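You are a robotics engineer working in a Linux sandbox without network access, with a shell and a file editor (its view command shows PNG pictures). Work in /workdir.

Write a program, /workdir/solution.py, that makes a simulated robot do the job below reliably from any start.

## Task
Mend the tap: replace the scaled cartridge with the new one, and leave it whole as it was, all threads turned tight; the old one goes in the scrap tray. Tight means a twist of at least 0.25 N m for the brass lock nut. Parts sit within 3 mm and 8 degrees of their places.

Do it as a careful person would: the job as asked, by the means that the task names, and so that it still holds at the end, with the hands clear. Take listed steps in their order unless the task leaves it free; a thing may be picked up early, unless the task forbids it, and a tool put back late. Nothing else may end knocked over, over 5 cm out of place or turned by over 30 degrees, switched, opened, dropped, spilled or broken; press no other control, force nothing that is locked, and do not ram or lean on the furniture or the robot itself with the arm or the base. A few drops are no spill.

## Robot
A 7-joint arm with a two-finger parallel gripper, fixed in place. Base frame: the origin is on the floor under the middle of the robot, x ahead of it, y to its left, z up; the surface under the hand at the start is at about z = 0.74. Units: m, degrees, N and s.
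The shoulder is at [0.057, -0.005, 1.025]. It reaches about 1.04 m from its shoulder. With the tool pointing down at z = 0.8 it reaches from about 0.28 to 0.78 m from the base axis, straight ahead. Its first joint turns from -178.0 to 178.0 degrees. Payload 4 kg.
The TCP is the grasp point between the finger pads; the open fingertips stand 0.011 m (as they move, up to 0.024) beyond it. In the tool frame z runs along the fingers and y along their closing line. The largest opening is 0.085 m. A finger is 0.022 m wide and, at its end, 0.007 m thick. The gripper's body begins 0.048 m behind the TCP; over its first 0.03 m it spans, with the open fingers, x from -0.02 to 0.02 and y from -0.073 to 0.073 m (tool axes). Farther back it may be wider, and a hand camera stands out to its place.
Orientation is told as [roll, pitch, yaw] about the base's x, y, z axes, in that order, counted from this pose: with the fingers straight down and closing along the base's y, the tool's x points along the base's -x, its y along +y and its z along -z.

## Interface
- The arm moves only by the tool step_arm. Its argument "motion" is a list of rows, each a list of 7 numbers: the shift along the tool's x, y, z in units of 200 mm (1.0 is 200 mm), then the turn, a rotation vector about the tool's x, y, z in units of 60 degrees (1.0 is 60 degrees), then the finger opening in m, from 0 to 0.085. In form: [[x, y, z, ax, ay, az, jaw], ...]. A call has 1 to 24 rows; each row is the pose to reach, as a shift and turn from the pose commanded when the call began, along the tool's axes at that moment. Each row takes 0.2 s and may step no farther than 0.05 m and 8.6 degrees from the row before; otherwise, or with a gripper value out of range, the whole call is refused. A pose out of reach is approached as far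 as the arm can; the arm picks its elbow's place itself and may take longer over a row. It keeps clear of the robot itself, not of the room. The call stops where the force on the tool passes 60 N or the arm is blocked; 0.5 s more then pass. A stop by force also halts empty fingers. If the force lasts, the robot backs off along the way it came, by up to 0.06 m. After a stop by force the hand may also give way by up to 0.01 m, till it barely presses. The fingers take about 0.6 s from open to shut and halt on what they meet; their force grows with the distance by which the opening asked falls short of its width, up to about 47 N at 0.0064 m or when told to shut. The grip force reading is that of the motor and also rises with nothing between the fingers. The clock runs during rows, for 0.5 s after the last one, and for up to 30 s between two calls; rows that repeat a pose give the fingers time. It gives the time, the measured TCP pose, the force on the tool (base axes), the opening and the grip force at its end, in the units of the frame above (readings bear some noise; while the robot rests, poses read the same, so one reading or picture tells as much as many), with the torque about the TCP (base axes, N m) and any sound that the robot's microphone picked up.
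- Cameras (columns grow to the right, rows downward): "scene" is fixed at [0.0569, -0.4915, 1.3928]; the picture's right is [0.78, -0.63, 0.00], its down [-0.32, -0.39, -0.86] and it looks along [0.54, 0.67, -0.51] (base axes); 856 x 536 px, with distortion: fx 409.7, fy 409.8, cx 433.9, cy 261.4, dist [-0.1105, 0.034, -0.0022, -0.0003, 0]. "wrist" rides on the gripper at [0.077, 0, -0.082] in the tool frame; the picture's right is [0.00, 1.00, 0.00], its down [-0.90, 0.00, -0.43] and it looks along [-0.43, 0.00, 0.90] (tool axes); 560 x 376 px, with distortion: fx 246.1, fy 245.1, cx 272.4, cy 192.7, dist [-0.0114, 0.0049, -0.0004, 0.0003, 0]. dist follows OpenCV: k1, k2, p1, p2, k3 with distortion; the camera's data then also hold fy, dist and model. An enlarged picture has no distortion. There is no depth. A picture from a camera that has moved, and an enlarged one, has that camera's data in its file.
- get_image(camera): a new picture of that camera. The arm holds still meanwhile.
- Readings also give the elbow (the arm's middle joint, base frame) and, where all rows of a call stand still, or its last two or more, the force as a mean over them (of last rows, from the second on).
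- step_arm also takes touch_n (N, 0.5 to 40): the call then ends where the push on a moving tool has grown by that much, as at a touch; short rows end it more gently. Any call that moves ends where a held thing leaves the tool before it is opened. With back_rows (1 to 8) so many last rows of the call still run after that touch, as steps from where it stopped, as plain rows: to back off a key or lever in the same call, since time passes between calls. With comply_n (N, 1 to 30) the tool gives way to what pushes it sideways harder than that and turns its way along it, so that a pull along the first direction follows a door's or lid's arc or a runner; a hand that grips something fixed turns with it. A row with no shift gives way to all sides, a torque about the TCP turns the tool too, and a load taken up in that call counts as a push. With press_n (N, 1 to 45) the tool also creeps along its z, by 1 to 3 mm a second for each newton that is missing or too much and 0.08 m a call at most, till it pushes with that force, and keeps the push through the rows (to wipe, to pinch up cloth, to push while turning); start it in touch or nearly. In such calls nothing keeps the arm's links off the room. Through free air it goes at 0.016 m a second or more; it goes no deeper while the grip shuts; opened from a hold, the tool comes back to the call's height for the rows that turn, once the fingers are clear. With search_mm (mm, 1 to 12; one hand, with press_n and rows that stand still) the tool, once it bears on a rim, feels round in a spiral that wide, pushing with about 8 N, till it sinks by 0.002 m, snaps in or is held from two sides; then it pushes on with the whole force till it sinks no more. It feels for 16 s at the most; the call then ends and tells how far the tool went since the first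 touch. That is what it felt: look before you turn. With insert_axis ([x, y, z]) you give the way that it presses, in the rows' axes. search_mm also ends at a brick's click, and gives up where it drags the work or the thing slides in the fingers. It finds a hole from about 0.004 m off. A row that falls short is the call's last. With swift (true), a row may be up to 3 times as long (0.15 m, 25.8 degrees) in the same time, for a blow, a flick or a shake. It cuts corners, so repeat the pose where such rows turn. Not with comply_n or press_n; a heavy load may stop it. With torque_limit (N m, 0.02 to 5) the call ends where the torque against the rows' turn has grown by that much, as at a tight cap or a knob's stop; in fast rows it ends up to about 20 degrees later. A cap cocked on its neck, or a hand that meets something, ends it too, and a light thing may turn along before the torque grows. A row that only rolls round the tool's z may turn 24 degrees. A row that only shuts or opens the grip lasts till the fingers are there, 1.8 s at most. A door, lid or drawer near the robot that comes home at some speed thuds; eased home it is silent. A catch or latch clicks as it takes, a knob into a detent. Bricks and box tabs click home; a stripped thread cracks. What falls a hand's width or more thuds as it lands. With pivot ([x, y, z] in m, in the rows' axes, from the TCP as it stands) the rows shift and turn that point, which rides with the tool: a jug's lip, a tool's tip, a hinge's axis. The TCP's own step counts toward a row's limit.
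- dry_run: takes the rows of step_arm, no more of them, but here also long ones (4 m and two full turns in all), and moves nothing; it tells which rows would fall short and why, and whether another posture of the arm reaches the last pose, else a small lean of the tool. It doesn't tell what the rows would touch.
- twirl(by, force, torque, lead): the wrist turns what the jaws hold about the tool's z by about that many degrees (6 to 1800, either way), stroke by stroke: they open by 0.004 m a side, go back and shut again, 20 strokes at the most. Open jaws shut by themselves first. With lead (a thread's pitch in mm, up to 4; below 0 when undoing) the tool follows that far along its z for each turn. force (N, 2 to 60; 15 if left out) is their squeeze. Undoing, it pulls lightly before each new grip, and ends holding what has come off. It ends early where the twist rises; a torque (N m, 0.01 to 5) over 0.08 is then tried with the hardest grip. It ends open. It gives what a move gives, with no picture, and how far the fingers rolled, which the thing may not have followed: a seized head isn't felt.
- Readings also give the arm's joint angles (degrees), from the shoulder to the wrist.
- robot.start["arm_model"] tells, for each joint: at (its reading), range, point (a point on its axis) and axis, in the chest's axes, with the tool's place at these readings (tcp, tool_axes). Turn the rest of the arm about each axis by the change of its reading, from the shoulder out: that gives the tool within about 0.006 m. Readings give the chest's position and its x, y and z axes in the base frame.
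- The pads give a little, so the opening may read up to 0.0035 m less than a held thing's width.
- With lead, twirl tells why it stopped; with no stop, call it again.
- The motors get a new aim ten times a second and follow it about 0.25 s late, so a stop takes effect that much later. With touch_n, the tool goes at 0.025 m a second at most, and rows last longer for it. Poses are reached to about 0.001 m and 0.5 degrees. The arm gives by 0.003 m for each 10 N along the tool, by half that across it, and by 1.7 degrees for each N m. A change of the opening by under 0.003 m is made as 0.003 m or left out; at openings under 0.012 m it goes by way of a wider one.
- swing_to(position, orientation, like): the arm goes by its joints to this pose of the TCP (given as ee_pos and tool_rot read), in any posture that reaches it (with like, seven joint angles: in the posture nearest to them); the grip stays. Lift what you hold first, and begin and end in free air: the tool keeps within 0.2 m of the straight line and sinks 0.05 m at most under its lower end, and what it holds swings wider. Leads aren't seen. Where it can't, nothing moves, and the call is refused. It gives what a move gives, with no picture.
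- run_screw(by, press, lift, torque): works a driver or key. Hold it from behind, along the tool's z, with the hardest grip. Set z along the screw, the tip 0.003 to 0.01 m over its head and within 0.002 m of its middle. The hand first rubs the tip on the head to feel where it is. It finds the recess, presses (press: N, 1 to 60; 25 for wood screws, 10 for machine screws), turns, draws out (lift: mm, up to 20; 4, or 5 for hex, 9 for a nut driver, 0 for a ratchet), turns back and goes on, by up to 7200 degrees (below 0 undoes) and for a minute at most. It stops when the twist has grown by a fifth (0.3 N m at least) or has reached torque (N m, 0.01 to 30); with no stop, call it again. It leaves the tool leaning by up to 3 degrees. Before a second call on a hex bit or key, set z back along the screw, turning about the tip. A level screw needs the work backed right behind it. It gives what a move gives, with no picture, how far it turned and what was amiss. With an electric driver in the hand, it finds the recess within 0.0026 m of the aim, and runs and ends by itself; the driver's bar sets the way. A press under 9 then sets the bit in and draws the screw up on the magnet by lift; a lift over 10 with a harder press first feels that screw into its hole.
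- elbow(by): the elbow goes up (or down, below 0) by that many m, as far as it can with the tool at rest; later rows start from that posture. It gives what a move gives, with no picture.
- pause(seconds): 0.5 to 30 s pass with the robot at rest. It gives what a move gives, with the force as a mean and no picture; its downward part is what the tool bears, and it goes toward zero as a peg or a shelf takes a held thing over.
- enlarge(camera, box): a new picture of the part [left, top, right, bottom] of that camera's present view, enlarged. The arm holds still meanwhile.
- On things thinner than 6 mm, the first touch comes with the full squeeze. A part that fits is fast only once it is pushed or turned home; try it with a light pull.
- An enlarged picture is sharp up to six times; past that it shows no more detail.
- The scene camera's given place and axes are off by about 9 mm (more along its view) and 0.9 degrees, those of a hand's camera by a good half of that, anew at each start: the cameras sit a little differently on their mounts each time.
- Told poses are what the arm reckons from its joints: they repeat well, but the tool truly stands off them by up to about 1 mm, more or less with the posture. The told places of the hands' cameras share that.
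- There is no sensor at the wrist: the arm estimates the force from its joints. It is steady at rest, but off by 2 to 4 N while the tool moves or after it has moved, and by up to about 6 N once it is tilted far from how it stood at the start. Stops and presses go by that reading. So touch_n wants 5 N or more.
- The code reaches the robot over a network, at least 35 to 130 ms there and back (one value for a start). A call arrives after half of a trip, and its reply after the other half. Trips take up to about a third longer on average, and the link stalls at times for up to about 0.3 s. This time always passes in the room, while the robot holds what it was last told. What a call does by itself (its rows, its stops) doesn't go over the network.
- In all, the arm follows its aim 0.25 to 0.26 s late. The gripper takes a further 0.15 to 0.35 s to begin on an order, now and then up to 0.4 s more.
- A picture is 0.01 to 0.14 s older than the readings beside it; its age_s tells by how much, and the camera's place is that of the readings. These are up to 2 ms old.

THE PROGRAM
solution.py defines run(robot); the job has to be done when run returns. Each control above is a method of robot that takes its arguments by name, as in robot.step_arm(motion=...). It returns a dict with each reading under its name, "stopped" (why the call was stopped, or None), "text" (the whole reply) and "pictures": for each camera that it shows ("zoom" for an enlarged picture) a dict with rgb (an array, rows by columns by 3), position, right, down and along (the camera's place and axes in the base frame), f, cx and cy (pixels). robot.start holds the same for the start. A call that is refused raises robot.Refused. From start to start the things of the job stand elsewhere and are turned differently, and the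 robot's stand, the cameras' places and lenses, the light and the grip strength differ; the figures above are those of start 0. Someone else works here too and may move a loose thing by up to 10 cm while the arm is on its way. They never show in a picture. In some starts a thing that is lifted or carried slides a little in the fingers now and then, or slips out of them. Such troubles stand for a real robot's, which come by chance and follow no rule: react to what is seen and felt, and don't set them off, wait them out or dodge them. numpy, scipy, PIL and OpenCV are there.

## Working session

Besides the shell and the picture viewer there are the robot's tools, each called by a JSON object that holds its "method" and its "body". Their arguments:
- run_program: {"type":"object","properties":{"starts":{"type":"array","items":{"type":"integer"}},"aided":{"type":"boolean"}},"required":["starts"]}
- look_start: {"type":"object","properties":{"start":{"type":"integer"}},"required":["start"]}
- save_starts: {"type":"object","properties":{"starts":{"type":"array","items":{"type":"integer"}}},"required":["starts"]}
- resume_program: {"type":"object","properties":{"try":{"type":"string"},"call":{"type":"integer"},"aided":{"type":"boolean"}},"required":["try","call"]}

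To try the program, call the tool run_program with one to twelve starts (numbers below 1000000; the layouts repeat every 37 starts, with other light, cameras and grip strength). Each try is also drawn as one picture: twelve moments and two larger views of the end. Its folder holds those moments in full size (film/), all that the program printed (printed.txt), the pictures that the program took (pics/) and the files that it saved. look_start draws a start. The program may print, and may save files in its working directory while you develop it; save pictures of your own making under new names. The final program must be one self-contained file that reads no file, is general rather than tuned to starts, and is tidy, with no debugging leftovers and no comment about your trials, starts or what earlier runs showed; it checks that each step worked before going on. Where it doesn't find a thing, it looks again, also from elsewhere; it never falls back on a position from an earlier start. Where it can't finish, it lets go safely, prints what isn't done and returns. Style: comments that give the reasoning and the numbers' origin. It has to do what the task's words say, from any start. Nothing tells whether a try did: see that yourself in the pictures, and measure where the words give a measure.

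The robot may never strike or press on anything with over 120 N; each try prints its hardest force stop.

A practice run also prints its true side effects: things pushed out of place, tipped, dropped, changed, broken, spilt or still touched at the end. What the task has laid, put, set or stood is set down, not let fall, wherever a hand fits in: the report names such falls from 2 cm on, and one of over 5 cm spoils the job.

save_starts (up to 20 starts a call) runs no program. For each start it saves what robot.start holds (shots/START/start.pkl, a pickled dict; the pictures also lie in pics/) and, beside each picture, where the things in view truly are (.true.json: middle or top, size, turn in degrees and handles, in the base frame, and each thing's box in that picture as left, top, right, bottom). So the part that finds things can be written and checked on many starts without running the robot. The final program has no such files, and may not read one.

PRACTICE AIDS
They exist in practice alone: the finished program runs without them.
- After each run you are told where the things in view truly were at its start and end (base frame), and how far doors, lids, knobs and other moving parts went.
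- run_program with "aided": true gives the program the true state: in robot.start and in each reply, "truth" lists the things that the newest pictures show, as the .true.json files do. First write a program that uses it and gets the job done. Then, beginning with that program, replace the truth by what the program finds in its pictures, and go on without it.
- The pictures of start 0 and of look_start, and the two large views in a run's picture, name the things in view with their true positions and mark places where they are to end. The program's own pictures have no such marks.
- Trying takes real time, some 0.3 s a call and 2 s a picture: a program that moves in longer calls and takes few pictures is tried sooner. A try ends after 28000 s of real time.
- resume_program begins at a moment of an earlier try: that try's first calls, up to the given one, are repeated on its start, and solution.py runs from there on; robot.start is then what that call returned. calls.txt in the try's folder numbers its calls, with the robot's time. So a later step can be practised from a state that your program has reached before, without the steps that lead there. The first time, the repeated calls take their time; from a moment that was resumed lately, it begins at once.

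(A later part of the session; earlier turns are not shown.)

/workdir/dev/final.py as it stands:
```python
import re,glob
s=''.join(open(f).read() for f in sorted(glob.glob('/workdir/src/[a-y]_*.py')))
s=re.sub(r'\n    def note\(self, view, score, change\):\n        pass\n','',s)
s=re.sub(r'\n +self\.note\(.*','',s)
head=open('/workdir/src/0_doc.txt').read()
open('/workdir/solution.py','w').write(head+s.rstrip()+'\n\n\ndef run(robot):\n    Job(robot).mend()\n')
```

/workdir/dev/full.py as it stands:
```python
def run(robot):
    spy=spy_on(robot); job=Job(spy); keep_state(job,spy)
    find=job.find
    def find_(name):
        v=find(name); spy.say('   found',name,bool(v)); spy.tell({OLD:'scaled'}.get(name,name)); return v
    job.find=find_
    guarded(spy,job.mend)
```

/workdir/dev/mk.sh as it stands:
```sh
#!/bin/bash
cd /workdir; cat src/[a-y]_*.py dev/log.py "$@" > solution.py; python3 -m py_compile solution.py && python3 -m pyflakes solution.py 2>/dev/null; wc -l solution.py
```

View /workdir/pics/end045_w.png

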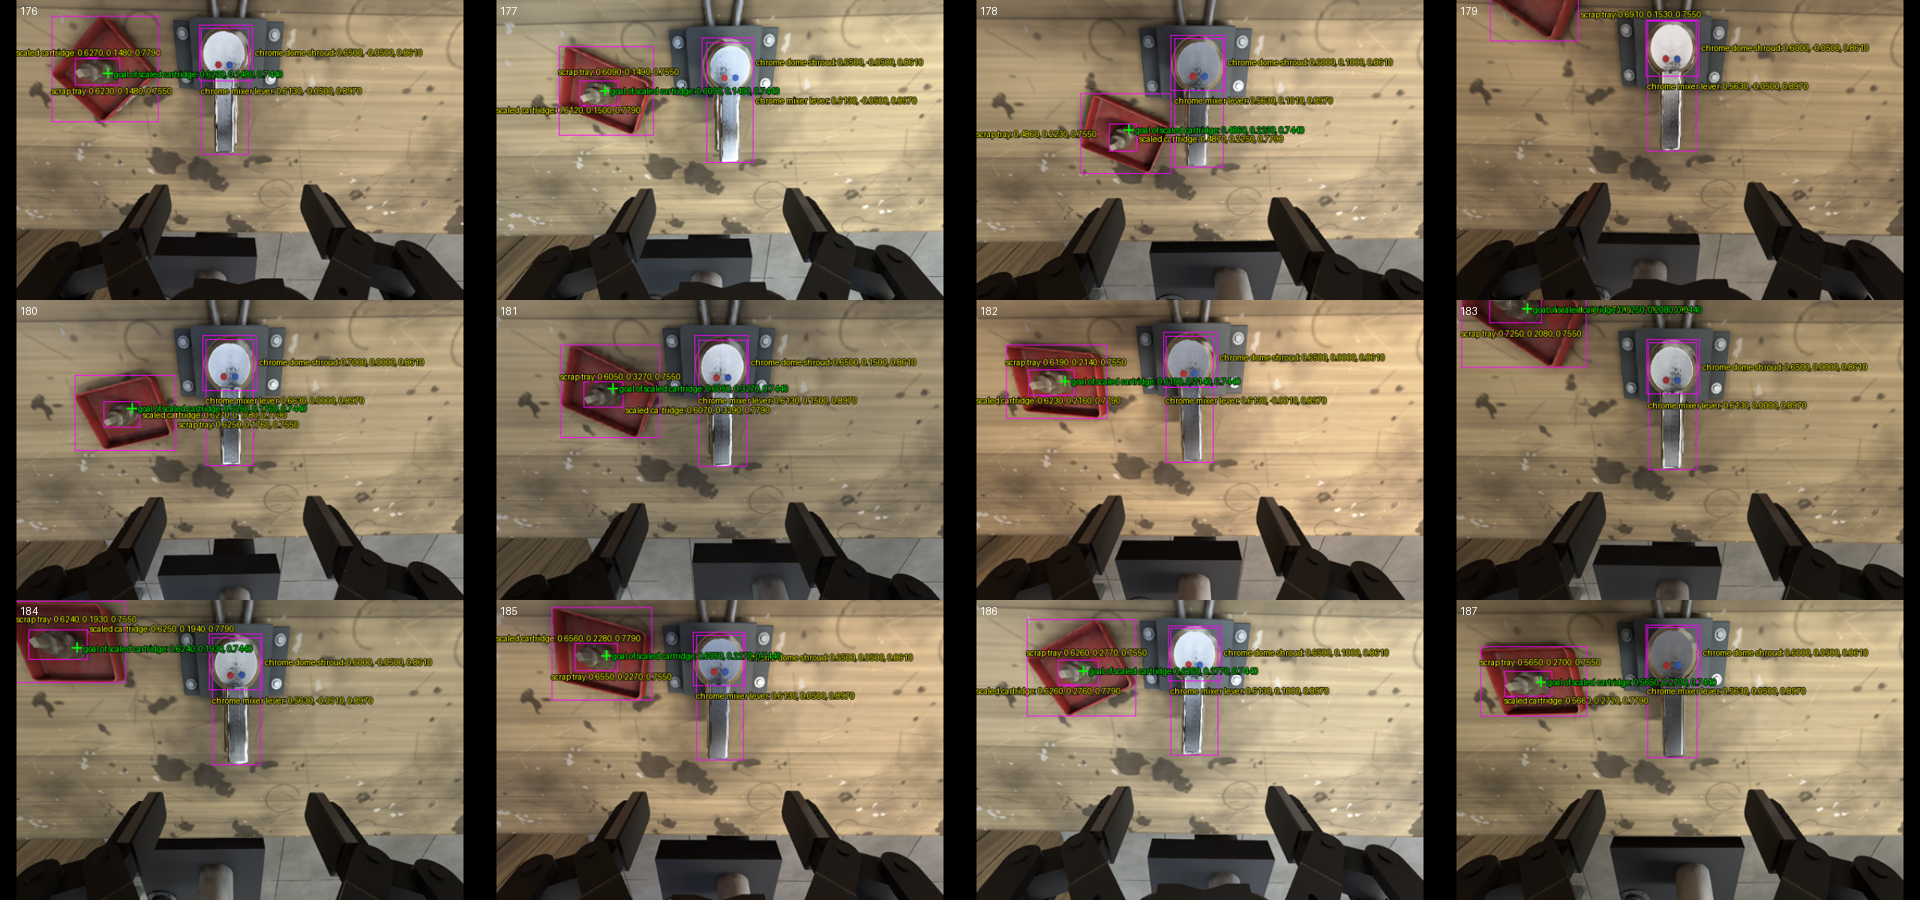

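View /workdir/pics/end045_s.png

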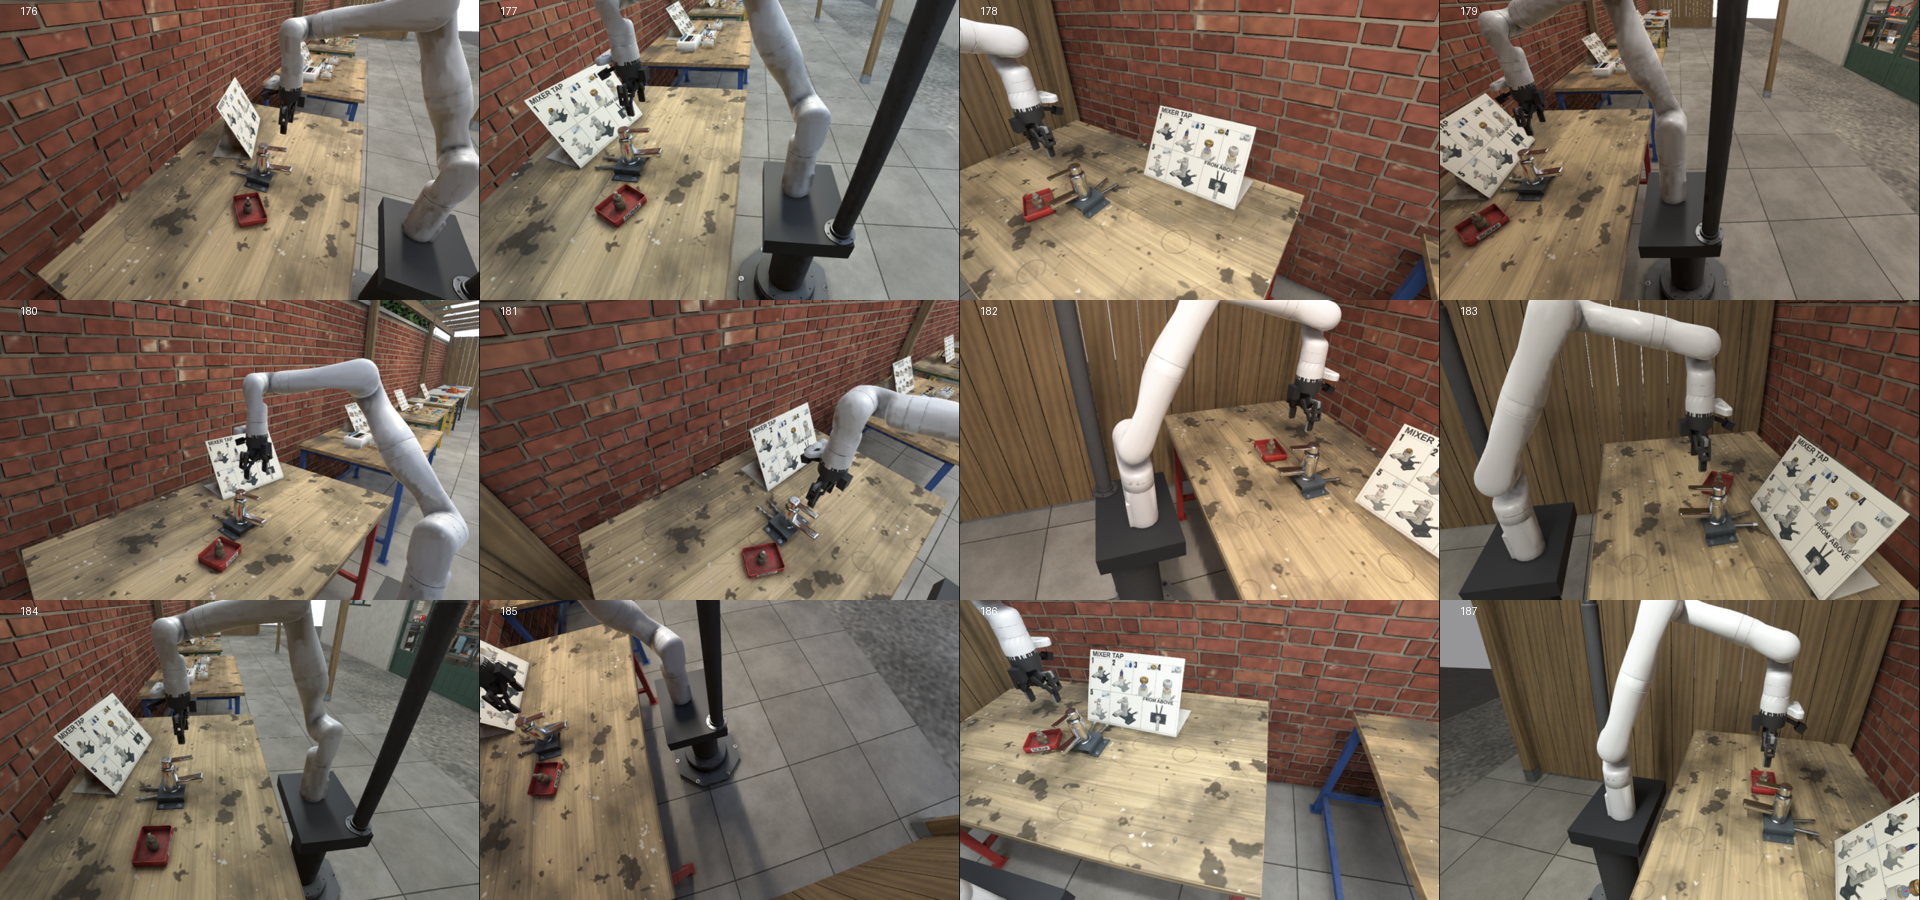

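{"method": "run_program", "body": {"starts": [188,189,190,191,192,193,194,195,196,197,198,199], "aided": false}}

```text
start 188: the program ran to its end; ended at 464 s after 249 calls; force stops 0; side effects: none; picture: runs/046_start188/film.png
truly, at the start (base frame, m): new cartridge middle [0.681, -0.136, 0.775], turned -128.0 degrees; chrome dome shroud middle [0.65, 0.05, 0.861], turned -90.0 degrees; chrome mixer lever middle [0.613, 0.05, 0.897], turned -90.0 degrees; scrap tray top [0.531, 0.208, 0.744], turned -116.0 degrees
truly, at the end (base frame, m): chrome dome shroud middle [0.65, 0.05, 0.861], turned -87.0 degrees; chrome mixer lever middle [0.613, 0.05, 0.897], turned -90.0 degrees; scaled cartridge middle [0.531, 0.217, 0.76], turned 114.0 degrees; scrap tray top [0.531, 0.208, 0.744], turned -116.0 degrees; scrap tray middle [0.531, 0.208, 0.755], turned -116.0 degrees
Setback: the nut slipped out of the fingers.
Setback: the old cartridge slipped out of the fingers.
The tap is mended, and the old cartridge is in the tray.

start 189: the program ran to its end; ended at 362 s after 178 calls; force stops 0; side effects: none; picture: runs/046_start189/film.png
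truly, at the start (base frame, m): new cartridge middle [0.045, -0.679, 0.775], turned -105.0 degrees; chrome dome shroud middle [0.15, -0.55, 0.861], turned 180.0 degrees; chrome mixer lever middle [0.15, -0.513, 0.897], turned 180.0 degrees; scrap tray top [0.36, -0.493, 0.744], turned 143.0 degrees
truly, at the end (base frame, m): chrome dome shroud middle [0.15, -0.55, 0.861], turned 147.0 degrees; chrome mixer lever middle [0.149, -0.513, 0.897], turned -179.0 degrees; scaled cartridge middle [0.361, -0.496, 0.779], turned -65.0 degrees; scrap tray top [0.36, -0.493, 0.744], turned 143.0 degrees; scrap tray middle [0.36, -0.493, 0.755], turned 143.0 degrees; mixer tap leaflet middle [0.018, -0.841, 0.873], turned -179.0 degrees
The tap is mended, and the old cartridge is in the tray.

start 190: the program ran to its end; ended at 357 s after 179 calls; force stops 0; side effects: none; picture: runs/046_start190/film.png
truly, at the start (base frame, m): new cartridge middle [0.542, 0.04, 0.775], turned 105.0 degrees; chrome dome shroud middle [0.65, 0.1, 0.861], turned -90.0 degrees; chrome mixer lever middle [0.613, 0.1, 0.897], turned -90.0 degrees; scrap tray top [0.68, 0.295, 0.744], turned -76.0 degrees
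truly, at the end (base frame, m): chrome dome shroud middle [0.65, 0.1, 0.861], turned -89.0 degrees; chrome mixer lever middle [0.613, 0.1, 0.897], turned -90.0 degrees; scaled cartridge middle [0.683, 0.294, 0.779], turned 17.0 degrees; scrap tray top [0.68, 0.295, 0.744], turned -76.0 degrees; scrap tray middle [0.68, 0.295, 0.755], turned -76.0 degrees; mixer tap leaflet middle [0.861, -0.072, 0.873], turned -107.0 degrees
The tap is mended, and the old cartridge is in the tray.

start 191: the program ran to its end; ended at 427 s after 230 calls; force stops 0; side effects: none; picture: runs/046_start191/film.png
truly, at the start (base frame, m): new cartridge middle [0.7, -0.126, 0.775], turned 129.0 degrees; chrome dome shroud middle [0.6, 0.0, 0.861], turned -90.0 degrees; chrome mixer lever middle [0.563, 0.0, 0.897], turned -90.0 degrees; scrap tray top [0.609, 0.198, 0.744], turned -53.0 degrees; scrap tray middle [0.609, 0.198, 0.755], turned -53.0 degrees
truly, at the end (base frame, m): chrome dome shroud middle [0.6, 0.0, 0.861], turned -90.0 degrees; chrome mixer lever middle [0.563, 0.001, 0.897], turned -92.0 degrees; scaled cartridge middle [0.608, 0.198, 0.779], turned 20.0 degrees; scrap tray top [0.609, 0.198, 0.744], turned -53.0 degrees; scrap tray middle [0.609, 0.198, 0.755], turned -53.0 degrees
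Setback: the nut is no longer where it was.
Setback: the lever slipped out of the fingers.
The tap is mended, and the old cartridge is in the tray.

start 192: the program ran to its end; ended at 350 s after 177 calls; force stops 0; side effects: none; picture: runs/046_start192/film.png
truly, at the start (base frame, m): new cartridge middle [0.582, -0.186, 0.775], turned 113.0 degrees; chrome dome shroud middle [0.6, -0.05, 0.861], turned -90.0 degrees; chrome mixer lever middle [0.563, -0.05, 0.897], turned -90.0 degrees; scrap tray top [0.59, 0.132, 0.744], turned -60.0 degrees; scrap tray middle [0.59, 0.132, 0.755], turned -60.0 degrees
truly, at the end (base frame, m): chrome dome shroud middle [0.6, -0.05, 0.861], turned -89.0 degrees; chrome mixer lever middle [0.563, -0.051, 0.897], turned -88.0 degrees; scaled cartridge middle [0.591, 0.133, 0.779], turned 22.0 degrees; scrap tray top [0.59, 0.132, 0.744], turned -60.0 degrees; scrap tray middle [0.59, 0.132, 0.755], turned -60.0 degrees
The tap is mended, and the old cartridge is in the tray.

start 193: the program ran to its end; ended at 415 s after 216 calls; force stops 0; side effects: none; picture: runs/046_start193/film.png
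truly, at the start (base frame, m): new cartridge middle [0.452, 0.113, 0.775], turned 162.0 degrees; chrome dome shroud middle [0.65, 0.05, 0.861], turned -90.0 degrees; chrome mixer lever middle [0.613, 0.05, 0.897], turned -90.0 degrees; scrap tray top [0.691, 0.265, 0.744], turned -98.0 degrees
truly, at the end (base frame, m): chrome dome shroud middle [0.65, 0.05, 0.861], turned -89.0 degrees; chrome mixer lever middle [0.613, 0.05, 0.897], turned -90.0 degrees; scaled cartridge middle [0.689, 0.262, 0.763], turned 113.0 degrees; scrap tray top [0.691, 0.265, 0.744], turned -98.0 degrees; scrap tray middle [0.691, 0.265, 0.755], turned -98.0 degrees
Setback: the old cartridge slipped out of the fingers.
The tap is mended, and the old cartridge is in the tray.

start 194: the program ran to its end; ended at 346 s after 175 calls; force stops 0; side effects: none; picture: runs/046_start194/film.png
truly, at the start (base frame, m): new cartridge middle [0.638, -0.134, 0.775], turned 171.0 degrees; chrome dome shroud middle [0.65, 0.0, 0.861], turned -90.0 degrees; chrome mixer lever middle [0.613, 0.0, 0.897], turned -90.0 degrees; scrap tray top [0.521, 0.186, 0.744], turned -117.0 degrees; scrap tray middle [0.521, 0.186, 0.755], turned -117.0 degrees
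truly, at the end (base frame, m): chrome dome shroud middle [0.65, 0.0, 0.861], turned -89.0 degrees; chrome mixer lever middle [0.613, -0.001, 0.897], turned -89.0 degrees; scaled cartridge middle [0.521, 0.185, 0.779], turned 23.0 degrees; scrap tray top [0.521, 0.186, 0.744], turned -117.0 degrees; scrap tray middle [0.521, 0.186, 0.755], turned -117.0 degrees
The tap is mended, and the old cartridge is in the tray.

start 195: the program ran to its end; ended at 378 s after 202 calls; force stops 0; side effects: none; picture: runs/046_start195/film.png
truly, at the start (base frame, m): new cartridge middle [0.568, -0.184, 0.775], turned -17.0 degrees; chrome dome shroud middle [0.6, 0.0, 0.861], turned -90.0 degrees; chrome mixer lever middle [0.563, 0.0, 0.897], turned -90.0 degrees; scrap tray top [0.668, 0.208, 0.744], turned -123.0 degrees
truly, at the end (base frame, m): chrome dome shroud middle [0.6, 0.0, 0.861], turned -90.0 degrees; chrome mixer lever middle [0.563, -0.001, 0.897], turned -89.0 degrees; scaled cartridge middle [0.672, 0.209, 0.779], turned 22.0 degrees; scrap tray top [0.668, 0.208, 0.744], turned -123.0 degrees; scrap tray middle [0.668, 0.208, 0.755], turned -123.0 degrees; mixer tap leaflet middle [0.88, -0.137, 0.873], turned -78.0 degrees
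Setback: the nut slipped out of the fingers.
The tap is mended, and the old cartridge is in the tray.

start 196: the program ran to its end; ended at 393 s after 203 calls; force stops 0; side effects: none; picture: runs/046_start196/film.png
truly, at the start (base frame, m): new cartridge middle [0.761, 0.028, 0.775], turned 131.0 degrees; chrome dome shroud middle [0.7, 0.15, 0.861], turned -90.0 degrees; chrome mixer lever middle [0.663, 0.15, 0.897], turned -90.0 degrees; scrap tray top [0.623, 0.39, 0.744], turned -121.0 degrees
truly, at the end (base frame, m): chrome dome shroud middle [0.7, 0.15, 0.861], turned -80.0 degrees; chrome mixer lever middle [0.663, 0.151, 0.897], turned -90.0 degrees; scaled cartridge middle [0.625, 0.391, 0.779], turned 22.0 degrees; scrap tray top [0.623, 0.39, 0.744], turned -121.0 degrees; scrap tray middle [0.623, 0.39, 0.755], turned -121.0 degrees; mixer tap leaflet middle [0.978, -0.011, 0.873], turned -80.0 degrees
Setback: the shroud slipped out of the fingers.
The tap is mended, and the old cartridge is in the tray.

start 197: the program ran to its end; ended at 346 s after 173 calls; force stops 0; side effects: none; picture: runs/046_start197/film.png
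truly, at the start (base frame, m): new cartridge middle [0.484, 0.082, 0.775], turned -18.0 degrees; chrome dome shroud middle [0.6, 0.0, 0.861], turned -90.0 degrees; chrome mixer lever middle [0.563, 0.0, 0.897], turned -90.0 degrees; scrap tray top [0.478, 0.202, 0.744], turned -76.0 degrees
truly, at the end (base frame, m): chrome dome shroud middle [0.6, 0.0, 0.861], turned -90.0 degrees; chrome mixer lever middle [0.563, 0.001, 0.897], turned -91.0 degrees; scaled cartridge middle [0.479, 0.202, 0.779], turned 26.0 degrees; scrap tray top [0.478, 0.202, 0.744], turned -76.0 degrees; scrap tray middle [0.478, 0.202, 0.755], turned -76.0 degrees
The tap is mended, and the old cartridge is in the tray.

start 198: the program ran to its end; ended at 510 s after 277 calls; force stops 0; side effects: none; picture: runs/046_start198/film.png
truly, at the start (base frame, m): new cartridge middle [0.486, -0.066, 0.775], turned 116.0 degrees; chrome dome shroud middle [0.6, 0.05, 0.861], turned -90.0 degrees; chrome mixer lever middle [0.563, 0.05, 0.897], turned -90.0 degrees; scrap tray top [0.623, 0.278, 0.744], turned -63.0 degrees
truly, at the end (base frame, m): chrome dome shroud middle [0.6, 0.05, 0.861], turned -88.0 degrees; chrome mixer lever middle [0.563, 0.05, 0.897], turned -90.0 degrees; scaled cartridge middle [0.622, 0.279, 0.779], turned 18.0 degrees; scrap tray top [0.623, 0.278, 0.744], turned -63.0 degrees; scrap tray middle [0.623, 0.278, 0.755], turned -63.0 degrees; mixer tap leaflet middle [0.882, -0.094, 0.873], turned -96.0 degrees
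Setback: the nut slipped out of the fingers.
Setback: the nut slipped out of the fingers.
The tap is mended, and the old cartridge is in the tray.

start 199: the program ran to its end; ended at 374 s after 188 calls; force stops 0; side effects: none; picture: runs/046_start199/film.png
truly, at the start (base frame, m): new cartridge middle [0.402, -0.125, 0.775], turned -165.0 degrees; chrome dome shroud middle [0.6, 0.0, 0.861], turned -90.0 degrees; chrome mixer lever middle [0.563, 0.0, 0.897], turned -90.0 degrees; scrap tray top [0.49, 0.198, 0.744], turned -69.0 degrees
truly, at the end (base frame, m): chrome dome shroud middle [0.6, 0.0, 0.861], turned -87.0 degrees; chrome mixer lever middle [0.563, 0.0, 0.897], turned -90.0 degrees; scaled cartridge middle [0.49, 0.2, 0.779], turned 25.0 degrees; scrap tray top [0.49, 0.198, 0.744], turned -69.0 degrees; scrap tray middle [0.49, 0.198, 0.755], turned -69.0 degrees
The tap is mended, and the old cartridge is in the tray.
```

{"method": "run_program", "body": {"starts": [200,201,202,203,204,205,206,207,208,209,210,211], "aided": false}}

```text
start 200: the program ran to its end; ended at 357 s after 176 calls; force stops 0; side effects: none; picture: runs/047_start200/film.png
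truly, at the start (base frame, m): new cartridge middle [0.736, 0.196, 0.775], turned -93.0 degrees; chrome dome shroud middle [0.65, 0.05, 0.861], turned -90.0 degrees; chrome mixer lever middle [0.613, 0.05, 0.897], turned -90.0 degrees; scrap tray top [0.593, 0.289, 0.744], turned -116.0 degrees; scrap tray middle [0.593, 0.289, 0.755], turned -116.0 degrees
truly, at the end (base frame, m): chrome dome shroud middle [0.65, 0.05, 0.861], turned -91.0 degrees; chrome mixer lever middle [0.613, 0.051, 0.897], turned -90.0 degrees; scaled cartridge middle [0.596, 0.291, 0.779], turned 23.0 degrees; scrap tray top [0.593, 0.289, 0.744], turned -116.0 degrees; scrap tray middle [0.593, 0.289, 0.755], turned -116.0 degrees; mixer tap leaflet middle [0.889, -0.158, 0.873], turned -90.0 degrees
The tap is mended, and the old cartridge is in the tray.

start 201: the program ran to its end; ended at 363 s after 182 calls; force stops 0; side effects: none; picture: runs/047_start201/film.png
truly, at the start (base frame, m): new cartridge middle [0.619, -0.142, 0.775], turned -142.0 degrees; chrome dome shroud middle [0.7, 0.1, 0.861], turned -90.0 degrees; chrome mixer lever middle [0.663, 0.1, 0.897], turned -90.0 degrees; scrap tray top [0.673, 0.304, 0.744], turned -55.0 degrees
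truly, at the end (base frame, m): chrome dome shroud middle [0.7, 0.1, 0.861], turned -89.0 degrees; chrome mixer lever middle [0.663, 0.099, 0.897], turned -89.0 degrees; scaled cartridge middle [0.676, 0.306, 0.779], turned 18.0 degrees; scrap tray top [0.673, 0.304, 0.744], turned -55.0 degrees; scrap tray middle [0.673, 0.304, 0.755], turned -55.0 degrees; mixer tap leaflet middle [0.958, -0.113, 0.873], turned -94.0 degrees
The tap is mended, and the old cartridge is in the tray.

start 202: the program ran to its end; ended at 349 s after 174 calls; force stops 0; side effects: none; picture: runs/047_start202/film.png
truly, at the start (base frame, m): new cartridge middle [0.436, 0.025, 0.775], turned -162.0 degrees; chrome dome shroud middle [0.6, 0.1, 0.861], turned -90.0 degrees; chrome mixer lever middle [0.563, 0.1, 0.897], turned -90.0 degrees; scrap tray top [0.576, 0.314, 0.744], turned -106.0 degrees; scrap tray middle [0.576, 0.314, 0.755], turned -106.0 degrees
truly, at the end (base frame, m): chrome dome shroud middle [0.6, 0.1, 0.861], turned -91.0 degrees; chrome mixer lever middle [0.563, 0.1, 0.897], turned -90.0 degrees; scaled cartridge middle [0.578, 0.316, 0.779], turned 22.0 degrees; scrap tray top [0.576, 0.314, 0.744], turned -106.0 degrees; scrap tray middle [0.576, 0.314, 0.755], turned -106.0 degrees; mixer tap leaflet middle [0.846, -0.125, 0.873], turned -89.0 degrees
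The tap is mended, and the old cartridge is in the tray.

start 203: the program ran to its end; ended at 363 s after 175 calls; force stops 0; side effects: none; picture: runs/047_start203/film.png
truly, at the start (base frame, m): new cartridge middle [0.395, -0.228, 0.775], turned 49.0 degrees; chrome dome shroud middle [0.6, -0.05, 0.861], turned -90.0 degrees; chrome mixer lever middle [0.563, -0.05, 0.897], turned -90.0 degrees; scrap tray top [0.658, 0.191, 0.744], turned -88.0 degrees
truly, at the end (base frame, m): chrome dome shroud middle [0.6, -0.05, 0.861], turned -88.0 degrees; chrome mixer lever middle [0.563, -0.05, 0.897], turned -89.0 degrees; scaled cartridge middle [0.661, 0.194, 0.779], turned 26.0 degrees; scrap tray top [0.658, 0.191, 0.744], turned -88.0 degrees; scrap tray middle [0.658, 0.191, 0.755], turned -88.0 degrees; mixer tap leaflet middle [0.839, -0.289, 0.873], turned -94.0 degrees
The tap is mended, and the old cartridge is in the tray.

start 204: the program ran to its end; ended at 497 s after 260 calls; force stops 0; side effects: none; picture: runs/047_start204/film.png
truly, at the start (base frame, m): new cartridge middle [0.683, -0.216, 0.775], turned 44.0 degrees; chrome dome shroud middle [0.7, 0.0, 0.861], turned -90.0 degrees; chrome mixer lever middle [0.663, 0.0, 0.897], turned -90.0 degrees; scrap tray top [0.694, 0.242, 0.744], turned -58.0 degrees
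truly, at the end (base frame, m): chrome dome shroud middle [0.7, 0.0, 0.861], turned -88.0 degrees; chrome mixer lever middle [0.663, -0.001, 0.897], turned -88.0 degrees; scaled cartridge middle [0.697, 0.246, 0.761], turned 111.0 degrees; scrap tray top [0.694, 0.242, 0.744], turned -58.0 degrees; scrap tray middle [0.694, 0.242, 0.755], turned -58.0 degrees; mixer tap leaflet middle [0.988, -0.161, 0.873], turned -95.0 degrees
Setback: the shroud slipped out of the fingers.
Setback: the nut slipped out of the fingers.
Setback: the old cartridge slipped out of the fingers.
The tap is mended, and the old cartridge is in the tray.

start 205: the program ran to its end; ended at 347 s after 174 calls; force stops 0; side effects: none; picture: runs/047_start205/film.png
truly, at the start (base frame, m): new cartridge middle [0.773, 0.019, 0.775], turned -106.0 degrees; chrome dome shroud middle [0.65, 0.1, 0.861], turned -90.0 degrees; chrome mixer lever middle [0.613, 0.1, 0.897], turned -90.0 degrees; scrap tray top [0.752, 0.268, 0.744], turned -63.0 degrees
truly, at the end (base frame, m): chrome dome shroud middle [0.65, 0.1, 0.861], turned -94.0 degrees; chrome mixer lever middle [0.613, 0.1, 0.897], turned -90.0 degrees; scaled cartridge middle [0.753, 0.268, 0.779], turned 11.0 degrees; scrap tray top [0.752, 0.268, 0.744], turned -63.0 degrees; scrap tray middle [0.752, 0.268, 0.755], turned -63.0 degrees; mixer tap leaflet middle [0.968, -0.011, 0.873], turned -97.0 degrees
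The tap is mended, and the old cartridge is in the tray.

start 206: the program ran to its end; ended at 360 s after 183 calls; force stops 0; side effects: none; picture: runs/047_start206/film.png
truly, at the start (base frame, m): new cartridge middle [0.092, -0.341, 0.775], turned -170.0 degrees; chrome dome shroud middle [0.05, -0.55, 0.861], turned 180.0 degrees; chrome mixer lever middle [0.05, -0.513, 0.897], turned 180.0 degrees; scrap tray top [0.316, -0.521, 0.744], turned 175.0 degrees
truly, at the end (base frame, m): chrome dome shroud middle [0.05, -0.55, 0.861], turned 179.0 degrees; chrome mixer lever middle [0.05, -0.513, 0.897], turned 179.0 degrees; scaled cartridge middle [0.318, -0.523, 0.779], turned -62.0 degrees; scrap tray top [0.316, -0.521, 0.744], turned 175.0 degrees; scrap tray middle [0.316, -0.521, 0.755], turned 175.0 degrees
The tap is mended, and the old cartridge is in the tray.

start 207: the program ran to its end; ended at 350 s after 173 calls; force stops 0; side effects: none; picture: runs/047_start207/film.png
truly, at the start (base frame, m): new cartridge middle [0.762, -0.033, 0.775], turned -40.0 degrees; chrome dome shroud middle [0.65, 0.1, 0.861], turned -90.0 degrees; chrome mixer lever middle [0.613, 0.1, 0.897], turned -90.0 degrees; scrap tray top [0.612, 0.338, 0.744], turned -58.0 degrees
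truly, at the end (base frame, m): chrome dome shroud middle [0.65, 0.1, 0.861], turned -88.0 degrees; chrome mixer lever middle [0.613, 0.1, 0.897], turned -90.0 degrees; scaled cartridge middle [0.616, 0.338, 0.779], turned 22.0 degrees; scrap tray top [0.612, 0.338, 0.744], turned -58.0 degrees; scrap tray middle [0.612, 0.338, 0.755], turned -58.0 degrees; mixer tap leaflet middle [0.964, -0.04, 0.873], turned -95.0 degrees
The tap is mended, and the old cartridge is in the tray.

start 208: the program ran to its end; ended at 348 s after 177 calls; force stops 0; side effects: none; picture: runs/047_start208/film.png
truly, at the start (base frame, m): new cartridge middle [0.545, -0.459, 0.775], turned -85.0 degrees; chrome dome shroud middle [0.6, -0.2, 0.861], turned -90.0 degrees; chrome mixer lever middle [0.563, -0.2, 0.897], turned -90.0 degrees; scrap tray top [0.635, 0.032, 0.744], turned -108.0 degrees; scrap tray middle [0.635, 0.032, 0.755], turned -108.0 degrees
truly, at the end (base frame, m): chrome dome shroud middle [0.6, -0.2, 0.861], turned -92.0 degrees; chrome mixer lever middle [0.563, -0.2, 0.897], turned -90.0 degrees; scaled cartridge middle [0.637, 0.033, 0.779], turned 23.0 degrees; scrap tray top [0.635, 0.032, 0.744], turned -108.0 degrees; scrap tray middle [0.635, 0.032, 0.755], turned -108.0 degrees; mixer tap leaflet middle [0.879, -0.361, 0.873], turned -83.0 degrees
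The tap is mended, and the old cartridge is in the tray.

start 209: the program ran to its end; ended at 414 s after 197 calls; force stops 0; side effects: none; picture: runs/047_start209/film.png
truly, at the start (base frame, m): new cartridge middle [0.686, -0.151, 0.775], turned 10.0 degrees; chrome dome shroud middle [0.75, 0.0, 0.861], turned -90.0 degrees; chrome mixer lever middle [0.713, 0.0, 0.897], turned -90.0 degrees; scrap tray top [0.707, 0.262, 0.744], turned -103.0 degrees
truly, at the end (base frame, m): chrome dome shroud middle [0.75, 0.0, 0.861], turned -89.0 degrees; chrome mixer lever middle [0.713, 0.0, 0.897], turned -91.0 degrees; scaled cartridge middle [0.709, 0.264, 0.779], turned 23.0 degrees; scrap tray top [0.707, 0.262, 0.744], turned -103.0 degrees; scrap tray middle [0.707, 0.262, 0.755], turned -103.0 degrees; mixer tap leaflet middle [1.021, -0.168, 0.873], turned -88.0 degrees
Setback: out of reach.
The tap is mended, and the old cartridge is in the tray.

start 210: the program ran to its end; ended at 396 s after 202 calls; force stops 0; side effects: none; picture: runs/047_start210/film.png
truly, at the start (base frame, m): new cartridge middle [0.507, -0.005, 0.775], turned 163.0 degrees; chrome dome shroud middle [0.6, 0.15, 0.861], turned -90.0 degrees; chrome mixer lever middle [0.563, 0.15, 0.897], turned -90.0 degrees; scrap tray top [0.559, 0.366, 0.744], turned -104.0 degrees
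truly, at the end (base frame, m): chrome dome shroud middle [0.6, 0.15, 0.861], turned -90.0 degrees; chrome mixer lever middle [0.563, 0.149, 0.897], turned -88.0 degrees; scaled cartridge middle [0.561, 0.368, 0.779], turned 22.0 degrees; scrap tray top [0.559, 0.366, 0.744], turned -104.0 degrees; scrap tray middle [0.559, 0.366, 0.755], turned -104.0 degrees
Setback: the nut is no longer where it was.
The tap is mended, and the old cartridge is in the tray.

start 211: the program ran to its end; ended at 347 s after 177 calls; force stops 0; side effects: none; picture: runs/047_start211/film.png
truly, at the start (base frame, m): new cartridge middle [0.728, -0.155, 0.775], turned -9.0 degrees; chrome dome shroud middle [0.65, 0.0, 0.861], turned -90.0 degrees; chrome mixer lever middle [0.613, 0.0, 0.897], turned -90.0 degrees; scrap tray top [0.556, 0.198, 0.744], turned -74.0 degrees; scrap tray middle [0.556, 0.198, 0.755], turned -74.0 degrees
truly, at the end (base frame, m): chrome dome shroud middle [0.65, 0.0, 0.861], turned -90.0 degrees; chrome mixer lever middle [0.613, 0.0, 0.897], turned -89.0 degrees; scaled cartridge middle [0.558, 0.198, 0.779], turned 24.0 degrees; scrap tray top [0.556, 0.198, 0.744], turned -74.0 degrees; scrap tray middle [0.556, 0.198, 0.755], turned -74.0 degrees
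The tap is mended, and the old cartridge is in the tray.
```

```bash
cd /workdir; cat dev/log.py | head -60; cat dev/lg.sh; dev/mk.sh dev/main.py dev/full.py
```

```text
# ---------------------------------------------------------------- development only
import pickle, sys
class Spy:
    """Logs every call and keeps every picture."""
    def __init__(s, robot):
        s.r=robot; s.start=robot.start; s.Refused=robot.Refused; s.n=0; s.tag=''; s.truth={}; s.f=open('log.txt','w'); s.last=robot.start
        s.keep(robot.start,'start')
    def say(s,*a):
        s.f.write(" ".join(str(x) for x in a)+"\n"); s.f.flush()
    def keep(s,r,name):
        for t in r.get('truth') or []:
            if 'centre' in t: s.truth[t['name']]=t
        if r['pictures']:
            pics={k:v for k,v in r['pictures'].items() if k!='scene' or name!='start'}
            pickle.dump(dict(pictures=pics,truth=r.get('truth'),reading={k:v for k,v in s.last.items() if k not in('pictures','truth')}),open(f'p{s.n:03d}_{name}.pkl','wb'))
    def __getattr__(s,name):
        def call(**kw):
            r=getattr(s.r,name)(**kw); s.n+=1
            tag=[]; f=sys._getframe(1)
            while f and len(tag)<2:
                if f.f_code.co_name not in('run','call','look','zoom','grip','release','<lambda>','<module>','send','go','attempt','mend','travel','view_from','<listcomp>','<genexpr>'): tag.append(f.f_code.co_name)
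                f=f.f_back
            if 'ee_pos' in r:
                s.last=r
                keys=('mean force','time','ee_pos','tool_rot','ft_','opening','grip_force','joint angles','elbow','chest','joints allow')
                x=[l[:110] for l in r['text'].split('\n') if not l.startswith(keys)]
                o={k:v for k,v in kw.items() if k not in('motion','swift')}
                p=r['ee_pos']
                s.say(s.n,tag[0],f"t{r['time']} n{len(kw.get('motion',[]))} [{p[0]*1e3:.1f} {p[1]*1e3:.1f} {(p[2]-.74)*1e3:.1f}]",r['tool_rot'],'F',r.get('mean force',r['ft_force']),'Tz',r['ft_torque'][2],'op',round(r['opening']*1e3,1),round(r['grip_force']),'q7',round(r['joint angles'][6]),o or '',x or '')
            if name=='dry_run': s.say(s.n,'dry',r['text'][:90]); return r
            s.keep(r,'_'.join(tag[::-1]))
            return r
        return call
    def tell(s,*names):
        for n,t in s.truth.items():
            if any(k in n for k in names): s.say('     T',n,t['centre'],t['yaw'],'tilt',t['tilt'],t['foot_top_z'])
#!/bin/bash
# compact view of a log: dir from to
awk -v a=${2:-0} -v b=${3:-9999} '{ if ($1 ~ /^[0-9]+$/) n=$1; if (n>=a && n<=b) print }' /workdir/runs/$1/log.txt | sed -e "s/, / /g; s/stopped in row/STOP/; s/the force on the tool changed by as much as was asked.*/touch/; s/: the commanded.*//; s/-0\.0\b/0/g; s/\b0\.0\b/0/g; s/chrome //; s/^     T/  T/" | cut -c1-${4:-200}
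1890 solution.py
```

{"method": "run_program", "body": {"starts": [209,189], "aided": true}}

```text
start 209: the program ran to its end; ended at 474 s after 219 calls; force stops 0; side effects: none; picture: runs/048_start209/film.png
truly, at the start (base frame, m): new cartridge middle [0.686, -0.151, 0.775], turned 10.0 degrees; chrome dome shroud middle [0.75, 0.0, 0.861], turned -90.0 degrees; chrome mixer lever middle [0.713, 0.0, 0.897], turned -90.0 degrees; scrap tray top [0.707, 0.262, 0.744], turned -103.0 degrees
truly, at the end (base frame, m): chrome dome shroud middle [0.75, 0.0, 0.861], turned -90.0 degrees; chrome mixer lever middle [0.713, 0.0, 0.897], turned -90.0 degrees; scaled cartridge middle [0.709, 0.263, 0.779], turned 22.0 degrees; scrap tray top [0.707, 0.262, 0.744], turned -103.0 degrees; scrap tray middle [0.707, 0.262, 0.755], turned -103.0 degrees; mixer tap leaflet middle [1.021, -0.168, 0.873], turned -88.0 degrees
[44] Setback: out of reach.
[84] Setback: the nut doesn't come off.
[219] The tap is mended, and the old cartridge is in the tray.

start 189: the program ran to its end; ended at 387 s after 193 calls; force stops 0; side effects: none; picture: runs/048_start189/film.png
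truly, at the start (base frame, m): new cartridge middle [0.045, -0.679, 0.775], turned -105.0 degrees; chrome dome shroud middle [0.15, -0.55, 0.861], turned 180.0 degrees; chrome mixer lever middle [0.15, -0.513, 0.897], turned 180.0 degrees; scrap tray top [0.36, -0.493, 0.744], turned 143.0 degrees
truly, at the end (base frame, m): chrome dome shroud middle [0.15, -0.55, 0.861], turned -151.0 degrees; chrome mixer lever middle [0.149, -0.513, 0.897], turned -178.0 degrees; scaled cartridge middle [0.362, -0.495, 0.779], turned -70.0 degrees; scrap tray top [0.36, -0.493, 0.744], turned 143.0 degrees; scrap tray middle [0.36, -0.493, 0.755], turned 143.0 degrees; mixer tap leaflet middle [0.018, -0.841, 0.873], turned -179.0 degrees
[56] Setback: the nut slipped out of the fingers.
[193] The tap is mended, and the old cartridge is in the tray.
```

```bash
cd /workdir; python3 dev/final.py; dev/lg.sh 048_start209 34 104 210 | grep -v -e '^   fit' -e '^  T'
```

```text
34 lift_clear t65.8 n5 [743.6 -0.1 187.7] [0.2 47.7 -179.5] F [0 0.4 -2.1] Tz -0.28 op 54.8 61 q7 96  
   note regard [0.5977] [-0.3 -0.3 0.2] [0 0.6 0]
36 dry every row is in reach
37 touch_down t70.3 n16 [547.8 -104.9 58.6] [0 47.7 168.0] F [1.47 0.24 -0.27] Tz -0.05 op 54.8 61 q7 129  
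38 touch_down t72.7 n8 [548.0 -105.2 23.3] [0.1 47.6 168.0] F [2.0 0.1 0.1] Tz 0.09 op 54.8 61 q7 129 {'touch_n': 6} ['STOP 7: touch
39 set_down t74.1 n2 [548.4 -104.5 23.2] [0.1 47.6 168.0] F [1.42 -0.07 0.53] Tz 0.09 op 73.6 0 q7 129  
40 rise t75.2 n3 [548.0 -104.6 73.2] [0 47.6 168.0] F [1.7 1.1 -1.5] Tz -0.27 op 73.6 0 q7 128  
=== done take_off shroud True tap [749.6 -0.4 0]
41 grip_on_tap t80.6 n16 [749.3 1.1 160.6] [0.2 -0.2 35.1] F [0.06 0.21 -0.24] Tz -0.11 op 66.4 0 q7 30  
42 reach_down t82.5 n5 [749.3 1.0 130.7] [0.2 -0.2 35.1] F [0.5 0 0.7] Tz 0.04 op 66.4 0 q7 27 {'touch_n': 7} 
43 grip_on_tap t84.1 n2 [750.1 -0.3 131.5] [-0.1 -0.5 35.0] F [2.56 -0.41 1.06] Tz 0.04 op 48.8 61 q7 26  
44 unscrew t88.9 n16 [749.9 -0.1 132.4] [0.2 0.1 -165.3] F [5.6 -1.2 -5.0] Tz 0.02 op 48.8 62 q7 175  ['out of reach approached as far as the arm can: row 10 (row 10: joint 7 at its end (1 is at the shoulder); 
>>> Setback: out of reach.
45 recover t90.7 n2 [749.9 -0.1 132.6] [0.2 0.1 -165.2] F [-0.02 1.32 0.3] Tz -0.03 op 65.6 0 q7 176  
46 recover t91.7 n6 [747.9 0.8 145.4] [0.2 0.1 -165.2] F [0.4 0.1 0.3] Tz -0.13 op 65.6 0 q7 176 {'touch_n': 20} ['out of reach approached as far as the arm can: row 2 (row 2: joint 7 at its end (1 is at the sh
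47 recover t92.9 n5 [746.5 0 155.9] [-0.2 0.4 -165.7] F [-0.4 -0.1 0.6] Tz -0.18 op 65.6 0 q7 175 {'touch_n': 20} ['out of reach approached as far as the arm can: row 2 (row 2: joint 7 at its end (1 is at the s
48 locate t95.4 n8 [549.6 -1.7 400.0] [0.5 28.2 179.8] F [-0.02 -0.29 -0.25] Tz -0.05 op 85.2 0 q7 124  
49 unwind t106.3 n0 [549.9 -2.4 400.4] [0.1 28.1 179.9] F [1.4 -0.2 -0.1] Tz 0.06 op 85.2 0 q7 0 {'position': [0.549893825125074 -0.002459947011302859 1.1400000000000001] 'orientation': [np.float64(0) np.float6
51 hover t108.6 n7 [544.8 101.3 137.9] [0 0 -168.2] F [-0.25 -0.29 -0.8] Tz -0.12 op 85.2 0 q7 -3  
   found lever True
53 hover t111.7 n6 [477.6 -89.6 138.9] [-0.2 0 167.7] F [0.23 -1.05 0.01] Tz -0.04 op 85.2 0 q7 2  
   found shroud True
55 hover t114.8 n5 [609.8 -131.0 137.8] [-0.2 -0.1 166.6] F [-0.47 0.63 0.42] Tz 0.06 op 85.2 0 q7 2  
   found new cartridge True
57 grip_on_tap t118.8 n11 [749.4 -0.7 160.3] [0.1 0 35.0] F [-0.83 0.17 0.19] Tz -0.12 op 66.4 0 q7 -136  
58 reach_down t120.8 n5 [749.6 -0.5 129.4] [0.1 0 35.1] F [-1.6 0.4 2.4] Tz 0.08 op 66.4 0 q7 -135 {'touch_n': 7} 
59 grip_on_tap t122.6 n2 [749.7 -0.6 129.7] [0 0 34.7] F [-0.79 1.63 2.31] Tz 0.08 op 48.8 61 q7 -135  
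60 unscrew t128.6 n16 [749.4 0.4 131.2] [0.1 0.2 -35.0] F [1.8 1.9 -5.3] Tz -0.16 op 48.8 62 q7 132  
61 regrip_nut t130.2 n3 [748.9 -0.6 130.7] [0.2 0.2 -35.0] F [-0.52 0.02 -0.08] Tz -0.02 op 65.6 0 q7 132  
62 regrip_nut t135.7 n15 [749.5 -1.3 131.5] [0.1 -0.1 34.7] F [-0.8 0.5 0.1] Tz -0.09 op 65.6 0 q7 -133  
63 regrip_nut t137.8 n2 [749.3 -0.8 131.1] [0.3 -0.1 34.8] F [-1.14 0.44 0.34] Tz -0.04 op 48.8 62 q7 -133  
64 unscrew t143.6 n16 [749.3 0.4 132.3] [0.2 0.2 -34.8] F [-2.2 2.4 -5.9] Tz -0.09 op 48.8 61 q7 132  
65 regrip_nut t145.1 n3 [749.2 -1.0 132.2] [0.2 0.1 -35.2] F [0.59 -0.21 0.19] Tz 0.06 op 66.8 0 q7 132  
66 regrip_nut t150.7 n15 [749.2 -0.5 132.0] [0.1 -0.2 34.5] F [-1.1 -0.4 1.5] Tz 0.01 op 66.8 0 q7 -132  
67 regrip_nut t152.5 n2 [749.4 -0.8 132.2] [0 -0.2 34.9] F [-0.22 0.69 0.73] Tz 0 op 48.8 62 q7 -132  
68 unscrew t158.4 n16 [749.6 0.4 133.4] [0.1 0.1 -35.1] F [-0.1 1.7 -6.4] Tz -0.08 op 48.8 62 q7 135  
69 regrip_nut t160.1 n3 [749.5 -1.1 132.8] [0.1 0.1 -35.2] F [-0.03 0.23 0.91] Tz -0.05 op 65.6 0 q7 136  
70 regrip_nut t165.8 n15 [749.1 -1.0 133.2] [0.1 0 34.7] F [-1.2 -0.3 -0.7] Tz 0.03 op 65.6 0 q7 -132  
71 regrip_nut t167.6 n2 [749.4 -0.9 133.6] [0 -0.1 34.7] F [-1.11 -0.07 -0.22] Tz 0.01 op 48.8 62 q7 -132  
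72 unscrew t173.6 n16 [749.7 -0.5 136.4] [0 0.1 -35.3] F [1.5 -0.2 -0.3] Tz 0.03 op 48.4 59 q7 133  
73 regrip_nut t175.2 n3 [749.7 -0.6 135.6] [0 0.1 -35.3] F [0.42 0.59 -0.34] Tz 0.04 op 66.4 0 q7 133  
74 regrip_nut t180.9 n15 [749.1 -0.6 133.9] [0.1 0 34.8] F [0 -0.3 0.9] Tz -0.12 op 66.4 0 q7 -134  
75 regrip_nut t182.8 n2 [749.4 -0.9 134.3] [0 0 34.8] F [0.1 -0.22 0.85] Tz -0.14 op 48.4 60 q7 -134  
76 unscrew t188.6 n16 [748.9 0 137.1] [0.1 0.4 -34.9] F [-0.7 2.9 -1.6] Tz -0.09 op 48.8 61 q7 133  
77 regrip_nut t190.2 n3 [749.7 -0.6 136.7] [0.1 0 -35.2] F [0.4 -0.41 0.74] Tz -0.02 op 66.0 0 q7 133  
78 regrip_nut t195.8 n15 [749.3 -0.9 133.8] [0.2 -0.1 34.8] F [0.7 -0.4 0] Tz -0.06 op 66.0 0 q7 -133  
79 regrip_nut t197.9 n2 [749.3 -0.8 134.4] [0.3 -0.1 34.8] F [0.81 -0.31 0.09] Tz -0.07 op 48.8 62 q7 -133  
80 unscrew t203.7 n16 [749.3 0.1 137.3] [0 0.2 -34.7] F [-0.2 4.6 -1.1] Tz -0.1 op 48.4 62 q7 132  
81 regrip_nut t205.2 n3 [749.7 -0.8 136.3] [-0.1 0.2 -35.2] F [-0.08 0.73 0.81] Tz -0.08 op 66.4 0 q7 132  
82 regrip_nut t210.8 n15 [749.8 -0.8 133.8] [0.1 0.1 34.7] F [0 -0.5 0.4] Tz -0.15 op 66.4 0 q7 -133  
83 regrip_nut t212.8 n2 [749.6 -0.7 134.6] [0.2 0.1 34.7] F [0.2 -0.32 0.86] Tz -0.18 op 48.8 61 q7 -133  
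84 lift_off t214.4 n4 [749.6 -0.7 134.5] [0.2 0.1 34.7] F [0.14 -0.48 0.85] Tz -0.16 op 66.8 0 q7 -133  
>>> Setback: the nut doesn't come off.
85 recover t217.0 n6 [748.9 -0.6 184.0] [0.2 0.1 34.7] F [0.8 -0.3 -0.6] Tz -0.23 op 66.8 0 q7 -136 {'touch_n': 20} 
86 hover t221.3 n17 [540.9 98.3 137.9] [0.1 0.1 -163.8] F [0.2 -0.72 -0.65] Tz 0.03 op 85.2 0 q7 -11  
   found lever True
88 hover t224.6 n6 [478.2 -89.7 138.0] [0.1 -0.1 168.2] F [0.2 0.35 -0.28] Tz 0.04 op 85.2 0 q7 -10  
   found shroud True
90 hover t227.9 n5 [610.5 -131.5 137.7] [0 -0.1 166.9] F [0.03 -0.58 0.51] Tz -0.1 op 85.2 0 q7 -8  
   found new cartridge True
92 grip_on_tap t231.8 n11 [749.4 -0.4 159.9] [-0.1 0 35.1] F [-0.44 -0.8 1.45] Tz 0.02 op 66.4 0 q7 -136  
93 reach_down t233.8 n5 [749.5 -0.5 129.2] [-0.1 0 35.1] F [-0.6 0 0.3] Tz 0.1 op 66.4 0 q7 -135 {'touch_n': 7} 
94 grip_on_tap t235.6 n2 [749.5 -0.6 129.9] [-0.2 0 35.1] F [-0.22 0.39 0.17] Tz 0.02 op 48.8 61 q7 -135  
95 unscrew t241.4 n16 [749.2 0.5 133.5] [0.3 0.1 -34.4] F [-1.3 4.1 -2.8] Tz -0.03 op 48.4 59 q7 135  
96 unscrew t242.6 n3 [749.6 -1.0 138.1] [0.2 -0.1 -34.8] F [1.5 -0.1 -0.9] Tz -0.14 op 48.4 59 q7 135  
97 lift_clear t244.3 n6 [748.7 -0.5 184.8] [0.3 0 -34.8] F [1.0 -1.2 -1.4] Tz 0.02 op 48.4 60 q7 137  
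   note regard [0.5661] [-0.8 -0.7 5.0] [0.3 -0.4 0]
99 touch_down t249.5 n18 [589.4 -235.2 56.1] [0.1 -0.5 -83.9] F [0 1.79 0.46] Tz 0.03 op 48.4 60 q7 99  
100 touch_down t251.9 n8 [589.4 -235.5 22.3] [0.1 -0.5 -83.9] F [-1.4 0.3 2.0] Tz 0.09 op 48.4 59 q7 98 {'touch_n': 6} ['STOP 7: touch
101 set_down t253.2 n2 [589.4 -235.6 22.3] [0.1 -0.5 -83.9] F [-1.2 0.2 1.85] Tz 0.1 op 66.0 0 q7 98  
102 rise t254.4 n3 [589.9 -235.6 72.1] [0.1 -0.5 -83.9] F [-0.7 0.3 -0.9] Tz -0.17 op 66.0 0 q7 100  
=== done take_off nut True tap [749.7 -0.5 0]
103 grip_on_tap t260.1 n18 [749.8 -0.2 191.1] [0 0.1 89.9] F [0.32 -0.28 0.89] Tz -0.05 op 54.0 0 q7 -84  
104 reach_down t262.6 n6 [750.0 -0.6 146.8] [0 0.1 89.9] F [0.7 -0.1 1.0] Tz -0.07 op 54.0 0 q7 -82 {'touch_n': 7} 
```

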